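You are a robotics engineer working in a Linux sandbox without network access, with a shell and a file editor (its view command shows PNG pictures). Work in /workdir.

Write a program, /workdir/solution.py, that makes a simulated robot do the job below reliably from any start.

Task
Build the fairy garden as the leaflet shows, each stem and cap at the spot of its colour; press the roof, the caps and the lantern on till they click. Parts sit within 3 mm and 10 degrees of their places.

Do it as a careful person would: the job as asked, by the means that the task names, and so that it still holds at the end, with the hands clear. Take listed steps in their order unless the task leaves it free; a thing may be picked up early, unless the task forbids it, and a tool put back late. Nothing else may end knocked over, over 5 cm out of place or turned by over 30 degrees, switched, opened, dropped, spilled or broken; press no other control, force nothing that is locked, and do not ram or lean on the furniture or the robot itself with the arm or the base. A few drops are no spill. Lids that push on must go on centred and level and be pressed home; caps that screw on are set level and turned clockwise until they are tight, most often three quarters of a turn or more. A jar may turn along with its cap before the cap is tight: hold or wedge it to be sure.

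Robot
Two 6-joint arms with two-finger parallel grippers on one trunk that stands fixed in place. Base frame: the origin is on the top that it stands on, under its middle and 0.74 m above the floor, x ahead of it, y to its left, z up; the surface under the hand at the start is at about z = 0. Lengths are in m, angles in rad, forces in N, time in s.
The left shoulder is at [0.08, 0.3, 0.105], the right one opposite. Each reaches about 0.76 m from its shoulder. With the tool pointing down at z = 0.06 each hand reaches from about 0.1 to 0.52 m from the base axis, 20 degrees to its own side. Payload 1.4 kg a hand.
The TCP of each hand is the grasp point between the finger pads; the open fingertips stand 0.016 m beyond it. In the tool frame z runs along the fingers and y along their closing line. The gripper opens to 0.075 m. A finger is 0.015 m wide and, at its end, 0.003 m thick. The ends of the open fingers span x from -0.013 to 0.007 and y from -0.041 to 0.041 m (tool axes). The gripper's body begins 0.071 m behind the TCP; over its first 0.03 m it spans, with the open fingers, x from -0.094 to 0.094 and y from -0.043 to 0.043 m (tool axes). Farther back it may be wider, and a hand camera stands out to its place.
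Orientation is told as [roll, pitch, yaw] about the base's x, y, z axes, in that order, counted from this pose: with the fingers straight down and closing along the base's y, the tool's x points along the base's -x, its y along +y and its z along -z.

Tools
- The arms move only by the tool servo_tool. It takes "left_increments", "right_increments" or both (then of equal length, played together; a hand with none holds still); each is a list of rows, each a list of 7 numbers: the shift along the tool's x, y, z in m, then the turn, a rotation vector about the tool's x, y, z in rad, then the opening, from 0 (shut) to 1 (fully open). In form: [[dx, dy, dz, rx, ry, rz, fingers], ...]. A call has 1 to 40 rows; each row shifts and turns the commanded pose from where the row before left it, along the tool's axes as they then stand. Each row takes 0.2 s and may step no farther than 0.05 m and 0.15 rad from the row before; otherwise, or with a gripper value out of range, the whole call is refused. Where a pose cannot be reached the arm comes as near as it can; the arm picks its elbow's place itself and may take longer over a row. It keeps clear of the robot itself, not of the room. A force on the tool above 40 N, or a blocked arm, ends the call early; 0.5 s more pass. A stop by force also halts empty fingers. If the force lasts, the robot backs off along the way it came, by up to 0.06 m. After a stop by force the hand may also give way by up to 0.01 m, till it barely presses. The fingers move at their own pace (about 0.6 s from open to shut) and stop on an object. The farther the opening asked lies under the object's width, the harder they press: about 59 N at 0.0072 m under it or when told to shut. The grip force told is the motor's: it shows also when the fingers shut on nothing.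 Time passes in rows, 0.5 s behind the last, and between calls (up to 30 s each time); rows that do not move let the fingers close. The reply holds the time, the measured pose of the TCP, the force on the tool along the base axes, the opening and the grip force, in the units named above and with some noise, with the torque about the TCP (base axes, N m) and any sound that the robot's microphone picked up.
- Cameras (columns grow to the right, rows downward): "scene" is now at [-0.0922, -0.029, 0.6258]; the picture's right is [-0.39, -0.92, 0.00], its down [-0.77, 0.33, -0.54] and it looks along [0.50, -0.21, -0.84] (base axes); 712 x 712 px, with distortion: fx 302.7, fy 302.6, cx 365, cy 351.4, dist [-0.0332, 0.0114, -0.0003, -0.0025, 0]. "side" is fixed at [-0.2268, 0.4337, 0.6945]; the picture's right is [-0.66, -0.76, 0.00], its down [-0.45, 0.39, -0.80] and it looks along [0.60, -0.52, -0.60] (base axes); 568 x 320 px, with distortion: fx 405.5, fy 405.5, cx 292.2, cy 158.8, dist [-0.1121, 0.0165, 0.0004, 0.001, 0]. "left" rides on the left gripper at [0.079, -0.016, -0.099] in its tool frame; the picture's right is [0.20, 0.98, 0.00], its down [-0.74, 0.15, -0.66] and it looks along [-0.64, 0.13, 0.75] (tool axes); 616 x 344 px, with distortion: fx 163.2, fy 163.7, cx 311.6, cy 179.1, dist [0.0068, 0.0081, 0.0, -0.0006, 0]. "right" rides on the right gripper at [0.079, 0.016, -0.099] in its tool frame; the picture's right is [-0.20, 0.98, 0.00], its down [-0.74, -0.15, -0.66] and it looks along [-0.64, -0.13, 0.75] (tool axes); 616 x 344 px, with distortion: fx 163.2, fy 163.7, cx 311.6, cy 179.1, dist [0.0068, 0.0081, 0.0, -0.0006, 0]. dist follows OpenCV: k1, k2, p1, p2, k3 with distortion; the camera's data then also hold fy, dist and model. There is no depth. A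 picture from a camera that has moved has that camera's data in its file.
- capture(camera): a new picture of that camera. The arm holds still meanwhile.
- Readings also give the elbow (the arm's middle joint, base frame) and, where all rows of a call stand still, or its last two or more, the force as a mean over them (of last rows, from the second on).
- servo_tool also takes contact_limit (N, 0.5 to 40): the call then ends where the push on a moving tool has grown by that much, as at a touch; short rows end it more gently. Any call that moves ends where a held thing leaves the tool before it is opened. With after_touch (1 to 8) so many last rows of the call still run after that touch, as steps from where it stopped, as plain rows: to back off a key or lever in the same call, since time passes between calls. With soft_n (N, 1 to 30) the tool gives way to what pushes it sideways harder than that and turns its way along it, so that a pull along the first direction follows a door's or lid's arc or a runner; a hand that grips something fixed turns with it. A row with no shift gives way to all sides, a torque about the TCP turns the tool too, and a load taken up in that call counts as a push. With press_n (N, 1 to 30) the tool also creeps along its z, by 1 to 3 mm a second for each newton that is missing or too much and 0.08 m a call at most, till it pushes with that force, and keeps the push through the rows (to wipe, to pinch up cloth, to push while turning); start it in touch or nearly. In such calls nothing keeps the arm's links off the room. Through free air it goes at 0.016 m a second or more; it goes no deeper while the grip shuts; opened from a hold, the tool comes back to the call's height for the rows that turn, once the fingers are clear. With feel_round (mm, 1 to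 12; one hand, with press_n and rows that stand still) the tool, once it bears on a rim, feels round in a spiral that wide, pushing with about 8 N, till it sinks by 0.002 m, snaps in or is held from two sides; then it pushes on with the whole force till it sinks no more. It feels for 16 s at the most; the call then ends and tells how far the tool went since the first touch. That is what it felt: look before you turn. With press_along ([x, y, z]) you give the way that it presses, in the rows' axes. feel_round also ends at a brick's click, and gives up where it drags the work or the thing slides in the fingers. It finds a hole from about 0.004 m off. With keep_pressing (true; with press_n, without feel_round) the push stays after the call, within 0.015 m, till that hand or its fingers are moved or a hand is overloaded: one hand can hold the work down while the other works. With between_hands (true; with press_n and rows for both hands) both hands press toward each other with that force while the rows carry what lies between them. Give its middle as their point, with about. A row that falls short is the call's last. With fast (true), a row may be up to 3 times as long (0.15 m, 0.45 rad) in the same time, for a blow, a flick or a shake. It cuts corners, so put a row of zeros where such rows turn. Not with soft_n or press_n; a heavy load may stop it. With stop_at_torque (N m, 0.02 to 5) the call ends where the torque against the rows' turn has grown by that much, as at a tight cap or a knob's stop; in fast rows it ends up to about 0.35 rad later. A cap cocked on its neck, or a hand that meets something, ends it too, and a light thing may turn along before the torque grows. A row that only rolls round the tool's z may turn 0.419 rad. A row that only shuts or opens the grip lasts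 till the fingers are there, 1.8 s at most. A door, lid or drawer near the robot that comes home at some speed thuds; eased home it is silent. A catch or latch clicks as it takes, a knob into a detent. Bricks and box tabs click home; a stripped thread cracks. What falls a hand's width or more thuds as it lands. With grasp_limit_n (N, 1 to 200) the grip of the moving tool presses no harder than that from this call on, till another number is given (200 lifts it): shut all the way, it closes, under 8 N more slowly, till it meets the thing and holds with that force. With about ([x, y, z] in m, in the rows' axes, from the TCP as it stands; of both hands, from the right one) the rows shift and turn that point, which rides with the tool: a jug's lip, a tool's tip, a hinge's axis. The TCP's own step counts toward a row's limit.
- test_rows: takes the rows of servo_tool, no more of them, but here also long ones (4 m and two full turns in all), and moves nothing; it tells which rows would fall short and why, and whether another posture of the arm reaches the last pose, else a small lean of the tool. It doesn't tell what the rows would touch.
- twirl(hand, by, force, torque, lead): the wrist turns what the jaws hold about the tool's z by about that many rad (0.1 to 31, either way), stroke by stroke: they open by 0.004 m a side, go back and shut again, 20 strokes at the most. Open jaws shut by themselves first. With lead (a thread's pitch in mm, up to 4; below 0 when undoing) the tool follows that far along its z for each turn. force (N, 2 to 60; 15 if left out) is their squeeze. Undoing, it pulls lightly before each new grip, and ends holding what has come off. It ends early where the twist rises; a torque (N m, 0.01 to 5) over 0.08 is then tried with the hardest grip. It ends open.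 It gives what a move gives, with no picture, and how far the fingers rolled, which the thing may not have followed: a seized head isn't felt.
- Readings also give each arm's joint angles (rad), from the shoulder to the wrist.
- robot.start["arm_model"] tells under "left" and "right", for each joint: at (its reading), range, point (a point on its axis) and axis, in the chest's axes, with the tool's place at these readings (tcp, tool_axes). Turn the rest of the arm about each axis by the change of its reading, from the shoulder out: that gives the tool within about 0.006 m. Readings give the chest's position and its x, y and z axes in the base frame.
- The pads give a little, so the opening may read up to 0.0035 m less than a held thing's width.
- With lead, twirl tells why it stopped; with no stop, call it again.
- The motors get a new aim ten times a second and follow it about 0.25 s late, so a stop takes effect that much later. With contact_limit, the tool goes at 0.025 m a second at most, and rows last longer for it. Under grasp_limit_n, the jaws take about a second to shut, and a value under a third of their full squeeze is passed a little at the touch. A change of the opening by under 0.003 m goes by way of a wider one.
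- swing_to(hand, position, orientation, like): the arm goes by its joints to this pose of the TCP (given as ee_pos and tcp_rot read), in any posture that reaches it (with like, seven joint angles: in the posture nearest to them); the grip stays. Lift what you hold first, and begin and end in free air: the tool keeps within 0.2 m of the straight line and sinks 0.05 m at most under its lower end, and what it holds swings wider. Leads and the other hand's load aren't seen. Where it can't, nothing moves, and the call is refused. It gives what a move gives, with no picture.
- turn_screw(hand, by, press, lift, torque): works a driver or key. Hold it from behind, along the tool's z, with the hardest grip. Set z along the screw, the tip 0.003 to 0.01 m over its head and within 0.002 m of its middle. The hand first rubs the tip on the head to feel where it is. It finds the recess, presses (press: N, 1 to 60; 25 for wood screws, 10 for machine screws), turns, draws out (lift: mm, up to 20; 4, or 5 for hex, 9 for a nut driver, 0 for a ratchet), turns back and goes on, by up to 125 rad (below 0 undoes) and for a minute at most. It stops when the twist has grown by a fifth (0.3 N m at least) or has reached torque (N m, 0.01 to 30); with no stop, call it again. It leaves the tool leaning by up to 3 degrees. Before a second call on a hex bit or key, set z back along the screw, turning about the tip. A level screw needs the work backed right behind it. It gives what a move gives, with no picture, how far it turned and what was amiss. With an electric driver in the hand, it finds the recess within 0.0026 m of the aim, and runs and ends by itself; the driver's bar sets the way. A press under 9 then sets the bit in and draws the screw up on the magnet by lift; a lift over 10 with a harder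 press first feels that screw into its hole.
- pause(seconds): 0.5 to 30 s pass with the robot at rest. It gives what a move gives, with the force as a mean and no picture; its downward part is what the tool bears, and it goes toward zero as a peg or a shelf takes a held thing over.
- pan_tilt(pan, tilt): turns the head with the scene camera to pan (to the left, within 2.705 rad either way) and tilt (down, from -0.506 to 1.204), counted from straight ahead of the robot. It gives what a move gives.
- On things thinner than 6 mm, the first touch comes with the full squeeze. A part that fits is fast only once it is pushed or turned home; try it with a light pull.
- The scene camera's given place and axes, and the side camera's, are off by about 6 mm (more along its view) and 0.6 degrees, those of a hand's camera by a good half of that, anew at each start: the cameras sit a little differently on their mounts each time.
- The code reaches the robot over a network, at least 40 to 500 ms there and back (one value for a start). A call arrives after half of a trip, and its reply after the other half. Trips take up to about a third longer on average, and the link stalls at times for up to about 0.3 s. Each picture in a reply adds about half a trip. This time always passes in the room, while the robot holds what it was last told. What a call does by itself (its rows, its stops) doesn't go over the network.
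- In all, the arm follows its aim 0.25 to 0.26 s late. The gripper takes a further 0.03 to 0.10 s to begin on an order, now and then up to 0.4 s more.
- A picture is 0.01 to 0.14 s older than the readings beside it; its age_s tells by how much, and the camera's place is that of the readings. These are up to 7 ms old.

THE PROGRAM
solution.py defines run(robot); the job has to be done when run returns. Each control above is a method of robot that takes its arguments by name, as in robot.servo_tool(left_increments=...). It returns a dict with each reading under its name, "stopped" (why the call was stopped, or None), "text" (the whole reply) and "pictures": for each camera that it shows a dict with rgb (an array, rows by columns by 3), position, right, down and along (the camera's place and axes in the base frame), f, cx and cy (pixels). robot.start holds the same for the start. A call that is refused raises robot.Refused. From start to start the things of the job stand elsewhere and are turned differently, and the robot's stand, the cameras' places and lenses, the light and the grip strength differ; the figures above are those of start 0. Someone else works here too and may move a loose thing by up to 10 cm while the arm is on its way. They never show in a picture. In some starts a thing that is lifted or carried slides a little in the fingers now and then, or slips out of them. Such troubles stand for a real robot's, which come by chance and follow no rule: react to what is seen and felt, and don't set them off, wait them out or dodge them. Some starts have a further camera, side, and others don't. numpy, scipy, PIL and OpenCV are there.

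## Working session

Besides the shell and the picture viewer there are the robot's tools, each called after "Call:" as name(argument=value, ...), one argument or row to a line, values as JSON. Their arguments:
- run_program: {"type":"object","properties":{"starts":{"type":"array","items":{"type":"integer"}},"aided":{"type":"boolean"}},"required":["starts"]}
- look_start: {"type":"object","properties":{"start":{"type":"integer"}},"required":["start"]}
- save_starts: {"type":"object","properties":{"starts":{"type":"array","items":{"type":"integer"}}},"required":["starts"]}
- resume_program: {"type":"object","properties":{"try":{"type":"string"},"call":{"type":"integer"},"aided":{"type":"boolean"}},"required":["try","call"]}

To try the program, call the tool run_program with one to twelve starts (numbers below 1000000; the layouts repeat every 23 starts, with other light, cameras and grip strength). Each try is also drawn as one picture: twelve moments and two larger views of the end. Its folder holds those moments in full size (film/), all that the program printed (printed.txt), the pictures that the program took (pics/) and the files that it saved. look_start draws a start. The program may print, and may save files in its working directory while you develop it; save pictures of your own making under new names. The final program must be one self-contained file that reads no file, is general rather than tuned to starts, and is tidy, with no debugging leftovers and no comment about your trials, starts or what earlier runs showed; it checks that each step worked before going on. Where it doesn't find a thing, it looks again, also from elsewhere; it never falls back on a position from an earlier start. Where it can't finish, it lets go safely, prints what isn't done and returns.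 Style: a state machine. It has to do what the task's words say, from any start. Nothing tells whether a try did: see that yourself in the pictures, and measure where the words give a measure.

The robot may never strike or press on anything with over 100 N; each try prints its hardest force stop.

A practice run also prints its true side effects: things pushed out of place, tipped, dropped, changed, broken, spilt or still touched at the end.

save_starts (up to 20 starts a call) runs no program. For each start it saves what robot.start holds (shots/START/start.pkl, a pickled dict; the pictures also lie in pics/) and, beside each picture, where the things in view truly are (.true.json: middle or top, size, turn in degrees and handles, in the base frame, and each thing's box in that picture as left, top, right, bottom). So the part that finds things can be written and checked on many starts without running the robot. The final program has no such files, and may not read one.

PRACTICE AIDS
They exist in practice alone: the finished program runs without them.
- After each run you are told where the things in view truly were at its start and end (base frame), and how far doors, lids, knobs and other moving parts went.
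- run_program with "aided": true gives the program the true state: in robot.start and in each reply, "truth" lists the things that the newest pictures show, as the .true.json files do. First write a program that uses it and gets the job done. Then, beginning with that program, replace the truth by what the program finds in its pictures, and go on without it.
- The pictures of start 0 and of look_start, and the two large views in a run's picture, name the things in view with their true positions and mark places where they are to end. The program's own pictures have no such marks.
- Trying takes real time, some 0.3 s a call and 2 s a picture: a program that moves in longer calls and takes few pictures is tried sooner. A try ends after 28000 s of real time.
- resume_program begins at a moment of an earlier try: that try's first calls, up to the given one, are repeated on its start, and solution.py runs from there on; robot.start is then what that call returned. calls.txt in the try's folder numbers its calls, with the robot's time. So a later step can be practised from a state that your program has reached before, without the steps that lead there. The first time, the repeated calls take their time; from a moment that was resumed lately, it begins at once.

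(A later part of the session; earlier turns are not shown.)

Call:
run_program(
  starts=[186,187,188,189,190,191,192,193,194,195,196,197],
  aided=true,
)

```text
start 186: the program ran to its end; ended at 1101 s after 630 calls; force stops 0; side effects: none; picture: runs/024_start186/film.png
truly, at the start (base frame, m): garden base middle [0.293, -0.344, 0.015], turned -86.0 degrees; electric tea light middle [0.208, -0.131, 0.017], turned -113.0 degrees; lower storey middle [0.287, -0.139, 0.023], turned -84.0 degrees; upper storey middle [0.391, -0.146, 0.019], turned -98.0 degrees; chimney pot middle [0.392, -0.056, 0.01], turned -92.0 degrees; cottage door middle [0.227, -0.044, 0.025], turned -94.0 degrees; picket fence middle [0.267, -0.046, 0.021], turned -94.0 degrees; picket fence middle [0.307, -0.049, 0.021], turned -94.0 degrees; picket fence middle [0.347, -0.051, 0.021], turned -94.0 degrees; tall stem middle [0.44, -0.43, 0.03], turned -64.0 degrees; medium stem middle [0.44, -0.495, 0.023], turned -98.0 degrees; short stem middle [0.393, -0.588, 0.016], turned -87.0 degrees; lamp post middle [0.501, -0.558, 0.033], turned -114.0 degrees; tree stump middle [0.477, -0.692, 0.01], turned -127.0 degrees; little bridge middle [0.129, -0.518, 0.016], turned -68.0 degrees; cottage roof middle [0.471, -0.027, 0.032], turned -89.0 degrees
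truly, at the end (base frame, m): garden base middle [0.293, -0.344, 0.015], turned -86.0 degrees; electric tea light middle [0.323, -0.267, 0.037], turned -167.0 degrees; lower storey middle [0.325, -0.267, 0.043], turned -86.0 degrees; upper storey middle [0.325, -0.267, 0.078], turned -85.0 degrees; chimney pot middle [0.325, -0.267, 0.156], turned -114.0 degrees; cottage door middle [0.287, -0.269, 0.032], turned -86.0 degrees; picket fence middle [0.212, -0.248, 0.029], turned -86.0 degrees; picket fence middle [0.216, -0.303, 0.029], turned 94.0 degrees; picket fence middle [0.223, -0.411, 0.029], turned 94.0 degrees; tall stem middle [0.352, -0.392, 0.05], turned -59.0 degrees; medium stem middle [0.353, -0.452, 0.043], turned -96.0 degrees; short stem middle [0.294, -0.452, 0.036], turned -66.0 degrees; lamp post middle [0.255, -0.229, 0.053], turned -94.0 degrees; tree stump middle [0.241, -0.462, 0.03], turned -108.0 degrees; little bridge middle [0.262, -0.359, 0.029], turned -86.0 degrees; cottage roof middle [0.325, -0.267, 0.122], turned -114.0 degrees
the garden is built
cpu 27 calls 631

start 187: the program ran to its end; ended at 1430 s after 727 calls; force stops 0; side effects: none; picture: runs/024_start187/film.png
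truly, at the start (base frame, m): garden base middle [0.307, -0.083, 0.015], turned -83.0 degrees; electric tea light middle [0.138, -0.017, 0.017], turned -118.0 degrees; lower storey middle [0.275, 0.122, 0.023], turned -88.0 degrees; upper storey middle [0.348, 0.14, 0.019], turned -91.0 degrees; chimney pot middle [0.474, 0.13, 0.01], turned -90.0 degrees; cottage door middle [0.161, 0.206, 0.025], turned -91.0 degrees; picket fence middle [0.201, 0.206, 0.021], turned -91.0 degrees; picket fence middle [0.241, 0.205, 0.021], turned -91.0 degrees; picket fence middle [0.281, 0.204, 0.021], turned -91.0 degrees; tall stem middle [0.463, -0.198, 0.03], turned -64.0 degrees; medium stem middle [0.315, -0.386, 0.023], turned -117.0 degrees; short stem middle [0.367, -0.431, 0.016], turned -81.0 degrees; lamp post middle [0.363, -0.347, 0.033], turned -126.0 degrees; tree stump middle [0.441, -0.422, 0.01], turned -64.0 degrees; little bridge middle [0.144, -0.355, 0.016], turned -115.0 degrees; cottage roof middle [0.545, 0.181, 0.032], turned -85.0 degrees
truly, at the end (base frame, m): garden base middle [0.307, -0.083, 0.015], turned -83.0 degrees; electric tea light middle [0.333, -0.004, 0.037], turned -67.0 degrees; lower storey middle [0.334, -0.004, 0.043], turned -84.0 degrees; upper storey middle [0.333, -0.005, 0.078], turned -84.0 degrees; chimney pot middle [0.333, -0.005, 0.156], turned -116.0 degrees; cottage door middle [0.299, -0.009, 0.033], turned -83.0 degrees; picket fence middle [0.221, 0.009, 0.029], turned -83.0 degrees; picket fence middle [0.228, -0.047, 0.029], turned -82.0 degrees; picket fence middle [0.241, -0.154, 0.029], turned 97.0 degrees; tall stem middle [0.369, -0.128, 0.05], turned -56.0 degrees; medium stem middle [0.373, -0.188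, 0.043], turned -81.0 degrees; short stem middle [0.315, -0.191, 0.036], turned -30.0 degrees; lamp post middle [0.263, 0.03, 0.053], turned 2.0 degrees; tree stump middle [0.262, -0.204, 0.03], turned -57.0 degrees; little bridge middle [0.277, -0.099, 0.029], turned 97.0 degrees; cottage roof middle [0.333, -0.005, 0.122], turned -122.0 degrees
blue cap: not gripped
the garden is built
cpu 32 calls 728

start 188: the program ran to its end; ended at 1196 s after 723 calls; force stops 0; side effects: none; picture: runs/024_start188/film.png
truly, at the start (base frame, m): garden base middle [0.347, -0.288, 0.015], turned -91.0 degrees; electric tea light middle [0.101, -0.147, 0.017], turned -118.0 degrees; lower storey middle [0.31, -0.101, 0.023], turned -89.0 degrees; upper storey middle [0.4, -0.097, 0.019], turned -79.0 degrees; chimney pot middle [0.457, -0.077, 0.01], turned -92.0 degrees; cottage door middle [0.205, 0.01, 0.025], turned -94.0 degrees; picket fence middle [0.244, 0.007, 0.021], turned -94.0 degrees; picket fence middle [0.284, 0.004, 0.021], turned -94.0 degrees; picket fence middle [0.324, 0.001, 0.021], turned -94.0 degrees; tall stem middle [0.265, -0.485, 0.03], turned -53.0 degrees; medium stem middle [0.362, -0.527, 0.023], turned -108.0 degrees; short stem middle [0.315, -0.577, 0.016], turned -114.0 degrees; lamp post middle [0.448, -0.492, 0.033], turned -107.0 degrees; tree stump middle [0.572, -0.584, 0.01], turned -122.0 degrees; little bridge middle [0.172, -0.522, 0.016], turned -77.0 degrees; cottage roof middle [0.436, 0.023, 0.032], turned -79.0 degrees
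truly, at the end (base frame, m): garden base middle [0.347, -0.288, 0.015], turned -91.0 degrees; electric tea light middle [0.384, -0.214, 0.037], turned -148.0 degrees; lower storey middle [0.384, -0.214, 0.043], turned -92.0 degrees; upper storey middle [0.384, -0.213, 0.078], turned -91.0 degrees; chimney pot middle [0.384, -0.214, 0.156], turned -106.0 degrees; cottage door middle [0.347, -0.213, 0.032], turned -91.0 degrees; picket fence middle [0.274, -0.185, 0.029], turned -91.0 degrees; picket fence middle [0.274, -0.241, 0.029], turned -91.0 degrees; picket fence middle [0.272, -0.348, 0.029], turned 89.0 degrees; tall stem middle [0.402, -0.341, 0.05], turned -25.0 degrees; medium stem middle [0.397, -0.401, 0.043], turned -92.0 degrees; short stem middle [0.339, -0.396, 0.036], turned -85.0 degrees; lamp post middle [0.319, -0.17, 0.053], turned 104.0 degrees; tree stump middle [0.285, -0.401, 0.03], turned -123.0 degrees; little bridge middle [0.315, -0.3, 0.029], turned 89.0 degrees; cottage roof middle [0.384, -0.213, 0.122], turned -109.0 degrees
lower storey: stopped in row 11 (right hand): the held thing left the tool; the commanded pose is now the measured one
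the garden is built
cpu 37 calls 724

start 189: the program ran to its end; ended at 932 s after 617 calls; force stops 0; side effects: none; picture: runs/024_start189/film.png
truly, at the start (base frame, m): garden base middle [0.346, -0.195, 0.015], turned -79.0 degrees; electric tea light middle [0.181, -0.082, 0.017], turned -85.0 degrees; lower storey middle [0.31, 0.056, 0.023], turned -91.0 degrees; upper storey middle [0.397, 0.025, 0.019], turned -99.0 degrees; chimney pot middle [0.405, 0.089, 0.01], turned -72.0 degrees; cottage door middle [0.131, 0.114, 0.025], turned -90.0 degrees; picket fence middle [0.171, 0.114, 0.021], turned -90.0 degrees; picket fence middle [0.211, 0.114, 0.021], turned -90.0 degrees; picket fence middle [0.251, 0.114, 0.021], turned -90.0 degrees; tall stem middle [0.386, -0.388, 0.03], turned -116.0 degrees; medium stem middle [0.343, -0.455, 0.023], turned -123.0 degrees; short stem middle [0.356, -0.509, 0.016], turned -88.0 degrees; lamp post middle [0.45, -0.411, 0.033], turned -98.0 degrees; tree stump middle [0.429, -0.505, 0.01], turned -63.0 degrees; cottage roof middle [0.542, 0.088, 0.032], turned -72.0 degrees; toadstool cap middle [0.306, -0.396, 0.012], turned -83.0 degrees
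truly, at the end (base frame, m): garden base middle [0.346, -0.195, 0.015], turned -79.0 degrees; electric tea light middle [0.367, -0.114, 0.037], turned -119.0 degrees; lower storey middle [0.368, -0.115, 0.043], turned -79.0 degrees; upper storey middle [0.368, -0.114, 0.078], turned -76.0 degrees; chimney pot middle [0.368, -0.114, 0.156], turned -90.0 degrees; cottage door middle [0.334, -0.12, 0.033], turned -79.0 degrees; picket fence middle [0.254, -0.109, 0.029], turned -79.0 degrees; picket fence middle [0.265, -0.164, 0.029], turned -79.0 degrees; picket fence middle [0.285, -0.269, 0.029], turned 101.0 degrees; tall stem middle [0.411, -0.236, 0.05], turned -91.0 degrees; medium stem middle [0.418, -0.295, 0.043], turned -97.0 degrees; short stem middle [0.36, -0.302, 0.036], turned -110.0 degrees; lamp post middle [0.295, -0.085, 0.053], turned -12.0 degrees; tree stump middle [0.308, -0.318, 0.03], turned -51.0 degrees; little bridge middle [0.317, -0.213, 0.029], turned -79.0 degrees; cottage roof middle [0.368, -0.114, 0.122], turned -91.0 degrees
the garden is built
cpu 29 calls 618

start 190: the program ran to its end; ended at 1483 s after 940 calls; force stops 0; side effects: none; picture: runs/024_start190/film.png
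truly, at the start (base frame, m): garden base middle [0.288, -0.086, 0.015], turned -89.0 degrees; electric tea light middle [0.215, 0.094, 0.017], turned -98.0 degrees; lower storey middle [0.29, 0.115, 0.023], turned -56.0 degrees; upper storey middle [0.384, 0.108, 0.019], turned -109.0 degrees; chimney pot middle [0.43, 0.039, 0.01], turned -116.0 degrees; cottage door middle [0.196, 0.212, 0.025], turned -87.0 degrees; picket fence middle [0.236, 0.214, 0.021], turned -87.0 degrees; picket fence middle [0.276, 0.216, 0.021], turned -87.0 degrees; picket fence middle [0.316, 0.218, 0.021], turned -87.0 degrees; tall stem middle [0.433, -0.208, 0.03], turned -92.0 degrees; medium stem middle [0.401, -0.32, 0.023], turned -60.0 degrees; short stem middle [0.414, -0.453, 0.016], turned -95.0 degrees; lamp post middle [0.393, -0.271, 0.033], turned -64.0 degrees; tree stump middle [0.489, -0.432, 0.01], turned -54.0 degrees; little bridge middle [0.165, -0.355, 0.016], turned -65.0 degrees; cottage roof middle [0.442, 0.224, 0.032], turned -99.0 degrees
truly, at the end (base frame, m): garden base middle [0.288, -0.086, 0.015], turned -89.0 degrees; electric tea light middle [0.323, -0.01, 0.037], turned -67.0 degrees; lower storey middle [0.323, -0.011, 0.043], turned -88.0 degrees; upper storey middle [0.323, -0.01, 0.078], turned -89.0 degrees; chimney pot middle [0.323, -0.01, 0.156], turned -128.0 degrees; cottage door middle [0.288, -0.011, 0.033], turned -89.0 degrees; picket fence middle [0.213, -0.041, 0.029], turned -89.0 degrees; picket fence middle [0.211, 0.015, 0.029], turned -89.0 degrees; picket fence middle [0.216, -0.149, 0.029], turned 91.0 degrees; tall stem middle [0.345, -0.137, 0.05], turned -77.0 degrees; medium stem middle [0.342, -0.198, 0.043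], turned -44.0 degrees; short stem middle [0.284, -0.195, 0.036], turned 12.0 degrees; lamp post middle [0.256, 0.031, 0.053], turned 43.0 degrees; tree stump middle [0.23, -0.201, 0.03], turned -23.0 degrees; little bridge middle [0.256, -0.099, 0.029], turned -89.0 degrees; cottage roof middle [0.323, -0.01, 0.122], turned -126.0 degrees
upper storey: not gripped
the garden is built
cpu 39 calls 941

start 191: the program ran to its end; ended at 1338 s after 710 calls; force stops 0; side effects: none; picture: runs/024_start191/film.png
truly, at the start (base frame, m): garden base middle [0.259, -0.336, 0.015], turned -93.0 degrees; electric tea light middle [0.152, -0.149, 0.017], turned -61.0 degrees; lower storey middle [0.288, -0.14, 0.023], turned -123.0 degrees; upper storey middle [0.452, -0.251, 0.019], turned -112.0 degrees; chimney pot middle [0.356, -0.15, 0.01], turned -93.0 degrees; cottage door middle [0.087, -0.059, 0.025], turned -71.0 degrees; picket fence middle [0.125, -0.046, 0.021], turned -71.0 degrees; picket fence middle [0.163, -0.033, 0.021], turned -71.0 degrees; picket fence middle [0.201, -0.02, 0.021], turned -71.0 degrees; tall stem middle [0.476, -0.473, 0.03], turned -80.0 degrees; medium stem middle [0.436, -0.487, 0.023], turned -96.0 degrees; short stem middle [0.465, -0.65, 0.016], turned -97.0 degrees; lamp post middle [0.481, -0.531, 0.033], turned -58.0 degrees; tree stump middle [0.445, -0.699, 0.01], turned -85.0 degrees; little bridge middle [0.33, -0.545, 0.016], turned -103.0 degrees; cottage roof middle [0.484, -0.025, 0.032], turned -86.0 degrees
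truly, at the end (base frame, m): garden base middle [0.259, -0.336, 0.015], turned -93.0 degrees; electric tea light middle [0.299, -0.263, 0.037], turned -92.0 degrees; lower storey middle [0.299, -0.263, 0.043], turned -92.0 degrees; upper storey middle [0.299, -0.263, 0.078], turned -91.0 degrees; chimney pot middle [0.299, -0.263, 0.156], turned -176.0 degrees; cottage door middle [0.264, -0.261, 0.033], turned -93.0 degrees; picket fence middle [0.189, -0.231, 0.029], turned -93.0 degrees; picket fence middle [0.187, -0.287, 0.029], turned -93.0 degrees; picket fence middle [0.182, -0.395, 0.029], turned 87.0 degrees; tall stem middle [0.312, -0.391, 0.05], turned -82.0 degrees; medium stem middle [0.306, -0.45, 0.043], turned -97.0 degrees; short stem middle [0.248, -0.444, 0.036], turned -82.0 degrees; lamp post middle [0.234, -0.217, 0.053], turned -179.0 degrees; tree stump middle [0.194, -0.448, 0.03], turned 110.0 degrees; little bridge middle [0.226, -0.347, 0.029], turned -93.0 degrees; cottage roof middle [0.299, -0.263, 0.122], turned -102.0 degrees
chimney pot: not gripped
the garden is built
cpu 31 calls 711

start 192: the program ran to its end; ended at 997 s after 629 calls; force stops 0; side effects: none; picture: runs/024_start192/film.png
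truly, at the start (base frame, m): garden base middle [0.296, -0.247, 0.015], turned -84.0 degrees; electric tea light middle [0.08, -0.105, 0.017], turned -69.0 degrees; lower storey middle [0.239, -0.039, 0.023], turned -82.0 degrees; upper storey middle [0.316, 0.002, 0.019], turned -102.0 degrees; chimney pot middle [0.431, -0.028, 0.01], turned -110.0 degrees; cottage door middle [0.135, 0.047, 0.025], turned -90.0 degrees; picket fence middle [0.175, 0.047, 0.021], turned -90.0 degrees; picket fence middle [0.215, 0.047, 0.021], turned -90.0 degrees; picket fence middle [0.255, 0.047, 0.021], turned -90.0 degrees; tall stem middle [0.351, -0.432, 0.03], turned -68.0 degrees; medium stem middle [0.288, -0.438, 0.023], turned -79.0 degrees; short stem middle [0.327, -0.533, 0.016], turned -66.0 degrees; lamp post middle [0.409, -0.45, 0.033], turned -86.0 degrees; tree stump middle [0.413, -0.562, 0.01], turned -113.0 degrees; little bridge middle [0.066, -0.452, 0.016], turned -86.0 degrees; cottage roof middle [0.415, 0.057, 0.032], turned -76.0 degrees
truly, at the end (base frame, m): garden base middle [0.296, -0.247, 0.015], turned -84.0 degrees; electric tea light middle [0.324, -0.169, 0.037], turned -124.0 degrees; lower storey middle [0.325, -0.169, 0.043], turned -83.0 degrees; upper storey middle [0.325, -0.169, 0.078], turned -82.0 degrees; chimney pot middle [0.325, -0.169, 0.156], turned -120.0 degrees; cottage door middle [0.29, -0.172, 0.033], turned -84.0 degrees; picket fence middle [0.229, -0.317, 0.029], turned 96.0 degrees; picket fence middle [0.218, -0.209, 0.029], turned -83.0 degrees; picket fence middle [0.212, -0.154, 0.029], turned -84.0 degrees; tall stem middle [0.357, -0.293, 0.05], turned -46.0 degrees; medium stem middle [0.36, -0.353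, 0.043], turned -73.0 degrees; short stem middle [0.302, -0.355, 0.036], turned -61.0 degrees; lamp post middle [0.254, -0.133, 0.053], turned -23.0 degrees; tree stump middle [0.249, -0.367, 0.03], turned -137.0 degrees; little bridge middle [0.266, -0.263, 0.029], turned -84.0 degrees; cottage roof middle [0.325, -0.169, 0.122], turned -101.0 degrees
the garden is built
cpu 30 calls 630

start 193: the program ran to its end; ended at 1350 s after 752 calls; force stops 0; side effects: none; picture: runs/024_start193/film.png
truly, at the start (base frame, m): garden base middle [0.335, -0.39, 0.015], turned -90.0 degrees; electric tea light middle [0.141, -0.323, 0.017], turned -67.0 degrees; lower storey middle [0.297, -0.179, 0.023], turned -70.0 degrees; upper storey middle [0.38, -0.175, 0.019], turned -89.0 degrees; chimney pot middle [0.463, -0.183, 0.01], turned -86.0 degrees; cottage door middle [0.127, -0.092, 0.025], turned -84.0 degrees; picket fence middle [0.167, -0.088, 0.021], turned -84.0 degrees; picket fence middle [0.207, -0.084, 0.021], turned -84.0 degrees; picket fence middle [0.247, -0.079, 0.021], turned -84.0 degrees; tall stem middle [0.364, -0.588, 0.03], turned -82.0 degrees; medium stem middle [0.336, -0.689, 0.023], turned -104.0 degrees; short stem middle [0.257, -0.667, 0.016], turned -112.0 degrees; lamp post middle [0.439, -0.569, 0.033], turned -74.0 degrees; tree stump middle [0.528, -0.691, 0.01], turned -76.0 degrees; little bridge middle [0.129, -0.528, 0.016], turned -85.0 degrees; cottage roof middle [0.39, -0.072, 0.032], turned -92.0 degrees
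truly, at the end (base frame, m): garden base middle [0.335, -0.39, 0.015], turned -90.0 degrees; electric tea light middle [0.371, -0.316, 0.037], turned 81.0 degrees; lower storey middle [0.372, -0.316, 0.043], turned -89.0 degrees; upper storey middle [0.371, -0.316, 0.078], turned -88.0 degrees; chimney pot middle [0.371, -0.316, 0.156], turned -103.0 degrees; cottage door middle [0.334, -0.315, 0.032], turned -90.0 degrees; picket fence middle [0.261, -0.345, 0.029], turned 90.0 degrees; picket fence middle [0.261, -0.289, 0.029], turned 90.0 degrees; picket fence middle [0.261, -0.452, 0.029], turned 90.0 degrees; tall stem middle [0.391, -0.442, 0.05], turned -68.0 degrees; medium stem middle [0.387, -0.502, 0.043], turned -72.0 degrees; short stem middle [0.329, -0.498, 0.036], turned -97.0 degrees; lamp post middle [0.305, -0.273, 0.053], turned -44.0 degrees; tree stump middle [0.275, -0.504, 0.03], turned -78.0 degrees; little bridge middle [0.303, -0.403, 0.029], turned -90.0 degrees; cottage roof middle [0.371, -0.316, 0.122], turned -122.0 degrees
lower storey: it has slid in the fingers
purple cap: not gripped
the garden is built
cpu 31 calls 753

start 194: the program ran to its end; ended at 1845 s after 977 calls; force stops 0; side effects: none; picture: runs/024_start194/film.png
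truly, at the start (base frame, m): garden base middle [0.267, -0.284, 0.015], turned -93.0 degrees; electric tea light middle [0.102, -0.129, 0.017], turned -114.0 degrees; lower storey middle [0.278, -0.094, 0.023], turned -90.0 degrees; upper storey middle [0.393, -0.083, 0.019], turned -77.0 degrees; chimney pot middle [0.418, -0.203, 0.01], turned -100.0 degrees; cottage door middle [0.211, 0.0, 0.025], turned -86.0 degrees; picket fence middle [0.251, 0.002, 0.021], turned -86.0 degrees; picket fence middle [0.291, 0.005, 0.021], turned -86.0 degrees; picket fence middle [0.331, 0.008, 0.021], turned -86.0 degrees; tall stem middle [0.414, -0.37, 0.03], turned -124.0 degrees; medium stem middle [0.371, -0.497, 0.023], turned -68.0 degrees; short stem middle [0.369, -0.54, 0.016], turned -80.0 degrees; lamp post middle [0.478, -0.478, 0.033], turned -71.0 degrees; tree stump middle [0.456, -0.627, 0.01], turned -120.0 degrees; little bridge middle [0.11, -0.514, 0.016], turned -62.0 degrees; cottage roof middle [0.418, 0.02, 0.032], turned -89.0 degrees
truly, at the end (base frame, m): garden base middle [0.21, -0.285, 0.015], turned -92.0 degrees; electric tea light middle [0.248, -0.212, 0.037], turned 169.0 degrees; lower storey middle [0.25, -0.211, 0.043], turned -93.0 degrees; upper storey middle [0.25, -0.211, 0.078], turned -92.0 degrees; chimney pot middle [0.25, -0.212, 0.156], turned -72.0 degrees; cottage door middle [0.214, -0.21, 0.033], turned -92.0 degrees; picket fence middle [0.251, 0.003, 0.021], turned -86.0 degrees; picket fence middle [0.133, -0.344, 0.029], turned -92.0 degrees; picket fence middle [0.14, -0.181, 0.029], turned -91.0 degrees; tall stem middle [0.264, -0.339, 0.05], turned -126.0 degrees; medium stem middle [0.258, -0.399, 0.043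], turned -57.0 degrees; short stem middle [0.2, -0.393, 0.036], turned -98.0 degrees; lamp post middle [0.184, -0.166, 0.053], turned -73.0 degrees; tree stump middle [0.146, -0.397, 0.03], turned 73.0 degrees; cottage roof middle [0.25, -0.211, 0.122], turned -109.0 degrees; toadstool cap middle [0.264, -0.339, 0.084], turned -47.0 degrees
fence: no way to grip it
fence: it doesn't go in
fence: no way to grip it
fence: no way to grip it
fence: no way to grip it
fence: no way to grip it
fence: no way to grip it
fence: no way to grip it
fence: no way to grip it
fence: no way to grip it
not done: fence
cpu 274 calls 978

start 195: the program ran to its end; ended at 1055 s after 691 calls; force stops 0; side effects: none; picture: runs/024_start195/film.png
truly, at the start (base frame, m): garden base middle [0.273, -0.338, 0.015], turned -94.0 degrees; electric tea light middle [0.189, -0.141, 0.017], turned -112.0 degrees; lower storey middle [0.299, -0.138, 0.023], turned -94.0 degrees; upper storey middle [0.468, -0.265, 0.019], turned -75.0 degrees; chimney pot middle [0.401, -0.199, 0.01], turned -95.0 degrees; cottage door middle [0.196, -0.056, 0.025], turned -91.0 degrees; picket fence middle [0.236, -0.056, 0.021], turned -91.0 degrees; picket fence middle [0.276, -0.057, 0.021], turned -91.0 degrees; picket fence middle [0.316, -0.057, 0.021], turned -91.0 degrees; tall stem middle [0.461, -0.487, 0.03], turned -95.0 degrees; medium stem middle [0.388, -0.603, 0.023], turned -93.0 degrees; short stem middle [0.462, -0.655, 0.016], turned -108.0 degrees; lamp post middle [0.487, -0.535, 0.033], turned -110.0 degrees; tree stump middle [0.514, -0.644, 0.01], turned -117.0 degrees; little bridge middle [0.213, -0.541, 0.016], turned -81.0 degrees; cottage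 roof middle [0.479, -0.045, 0.032], turned -102.0 degrees
truly, at the end (base frame, m): garden base middle [0.273, -0.338, 0.015], turned -94.0 degrees; electric tea light middle [0.313, -0.266, 0.037], turned -160.0 degrees; lower storey middle [0.314, -0.266, 0.043], turned -94.0 degrees; upper storey middle [0.313, -0.266, 0.078], turned -94.0 degrees; chimney pot middle [0.313, -0.266, 0.156], turned -85.0 degrees; cottage door middle [0.279, -0.263, 0.033], turned -94.0 degrees; picket fence middle [0.205, -0.232, 0.029], turned -94.0 degrees; picket fence middle [0.202, -0.287, 0.029], turned -94.0 degrees; picket fence middle [0.194, -0.395, 0.029], turned 86.0 degrees; tall stem middle [0.325, -0.394, 0.05], turned -94.0 degrees; medium stem middle [0.317, -0.453, 0.043], turned -81.0 degrees; short stem middle [0.259, -0.445, 0.036], turned -96.0 degrees; lamp post middle [0.25, -0.218, 0.053], turned 124.0 degrees; tree stump middle [0.205, -0.448, 0.03], turned -105.0 degrees; little bridge middle [0.24, -0.348, 0.029], turned -94.0 degrees; cottage roof middle [0.313, -0.266, 0.122], turned -120.0 degrees
upper storey: not gripped
the garden is built
cpu 32 calls 692

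start 196: the program ran to its end; ended at 1140 s after 748 calls; force stops 0; side effects: none; picture: runs/024_start196/film.png
truly, at the start (base frame, m): garden base middle [0.293, -0.29, 0.015], turned -99.0 degrees; electric tea light middle [0.168, -0.088, 0.017], turned -66.0 degrees; lower storey middle [0.296, -0.039, 0.023], turned -105.0 degrees; upper storey middle [0.394, -0.077, 0.019], turned -92.0 degrees; chimney pot middle [0.452, -0.102, 0.01], turned -120.0 degrees; cottage door middle [0.108, 0.006, 0.025], turned -87.0 degrees; picket fence middle [0.148, 0.008, 0.021], turned -87.0 degrees; picket fence middle [0.188, 0.01, 0.021], turned -87.0 degrees; picket fence middle [0.228, 0.012, 0.021], turned -87.0 degrees; tall stem middle [0.356, -0.479, 0.03], turned -102.0 degrees; medium stem middle [0.396, -0.575, 0.023], turned -117.0 degrees; short stem middle [0.378, -0.634, 0.016], turned -108.0 degrees; lamp post middle [0.47, -0.463, 0.033], turned -82.0 degrees; tree stump middle [0.554, -0.591, 0.01], turned -74.0 degrees; little bridge middle [0.139, -0.463, 0.016], turned -111.0 degrees; cottage roof middle [0.522, 0.021, 0.032], turned -111.0 degrees
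truly, at the end (base frame, m): garden base middle [0.293, -0.29, 0.015], turned -99.0 degrees; electric tea light middle [0.34, -0.221, 0.037], turned -105.0 degrees; lower storey middle [0.34, -0.222, 0.043], turned -100.0 degrees; upper storey middle [0.341, -0.221, 0.078], turned -97.0 degrees; chimney pot middle [0.34, -0.222, 0.156], turned -113.0 degrees; cottage door middle [0.306, -0.216, 0.033], turned -98.0 degrees; picket fence middle [0.226, -0.233, 0.029], turned 81.0 degrees; picket fence middle [0.21, -0.34, 0.029], turned 80.0 degrees; picket fence middle [0.235, -0.178, 0.029], turned -99.0 degrees; tall stem middle [0.34, -0.35, 0.05], turned -80.0 degrees; medium stem middle [0.326, -0.408, 0.043], turned -95.0 degrees; short stem middle [0.27, -0.395, 0.036], turned -57.0 degrees; lamp post middle [0.281, -0.169, 0.053], turned 133.0 degrees; tree stump middle [0.216, -0.392, 0.03], turned -97.0 degrees; little bridge middle [0.259, -0.297, 0.029], turned -99.0 degrees; cottage roof middle [0.341, -0.221, 0.122], turned -118.0 degrees
the garden is built
cpu 27 calls 749

start 197: the program ran to its end; ended at 1359 s after 747 calls; force stops 0; side effects: none; picture: runs/024_start197/film.png
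truly, at the start (base frame, m): garden base middle [0.319, -0.384, 0.015], turned -82.0 degrees; electric tea light middle [0.221, -0.179, 0.017], turned -106.0 degrees; lower storey middle [0.296, -0.154, 0.023], turned -81.0 degrees; upper storey middle [0.407, -0.177, 0.019], turned -84.0 degrees; chimney pot middle [0.361, -0.12, 0.01], turned -85.0 degrees; cottage door middle [0.092, -0.064, 0.025], turned -104.0 degrees; picket fence middle [0.131, -0.074, 0.021], turned -104.0 degrees; picket fence middle [0.17, -0.083, 0.021], turned -104.0 degrees; picket fence middle [0.209, -0.093, 0.021], turned -104.0 degrees; tall stem middle [0.458, -0.468, 0.03], turned -62.0 degrees; medium stem middle [0.37, -0.626, 0.023], turned -92.0 degrees; short stem middle [0.259, -0.644, 0.016], turned -91.0 degrees; lamp post middle [0.417, -0.598, 0.033], turned -76.0 degrees; tree stump middle [0.421, -0.698, 0.01], turned -102.0 degrees; little bridge middle [0.104, -0.589, 0.016], turned -70.0 degrees; cottage roof middle [0.517, -0.077, 0.032], turned -66.0 degrees
truly, at the end (base frame, m): garden base middle [0.319, -0.384, 0.015], turned -82.0 degrees; electric tea light middle [0.344, -0.305, 0.037], turned -143.0 degrees; lower storey middle [0.344, -0.304, 0.043], turned -80.0 degrees; upper storey middle [0.344, -0.304, 0.078], turned -82.0 degrees; chimney pot middle [0.344, -0.305, 0.156], turned -121.0 degrees; cottage door middle [0.309, -0.31, 0.033], turned -82.0 degrees; picket fence middle [0.254, -0.455, 0.029], turned 98.0 degrees; picket fence middle [0.231, -0.293, 0.029], turned 99.0 degrees; picket fence middle [0.239, -0.349, 0.029], turned 98.0 degrees; tall stem middle [0.382, -0.427, 0.05], turned -55.0 degrees; medium stem middle [0.386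, -0.487, 0.043], turned -84.0 degrees; short stem middle [0.328, -0.491, 0.036], turned -70.0 degrees; lamp post middle [0.272, -0.271, 0.053], turned -38.0 degrees; tree stump middle [0.276, -0.505, 0.03], turned -111.0 degrees; little bridge middle [0.289, -0.401, 0.029], turned -82.0 degrees; cottage roof middle [0.344, -0.304, 0.122], turned -104.0 degrees
the garden is built
cpu 29 calls 748
```

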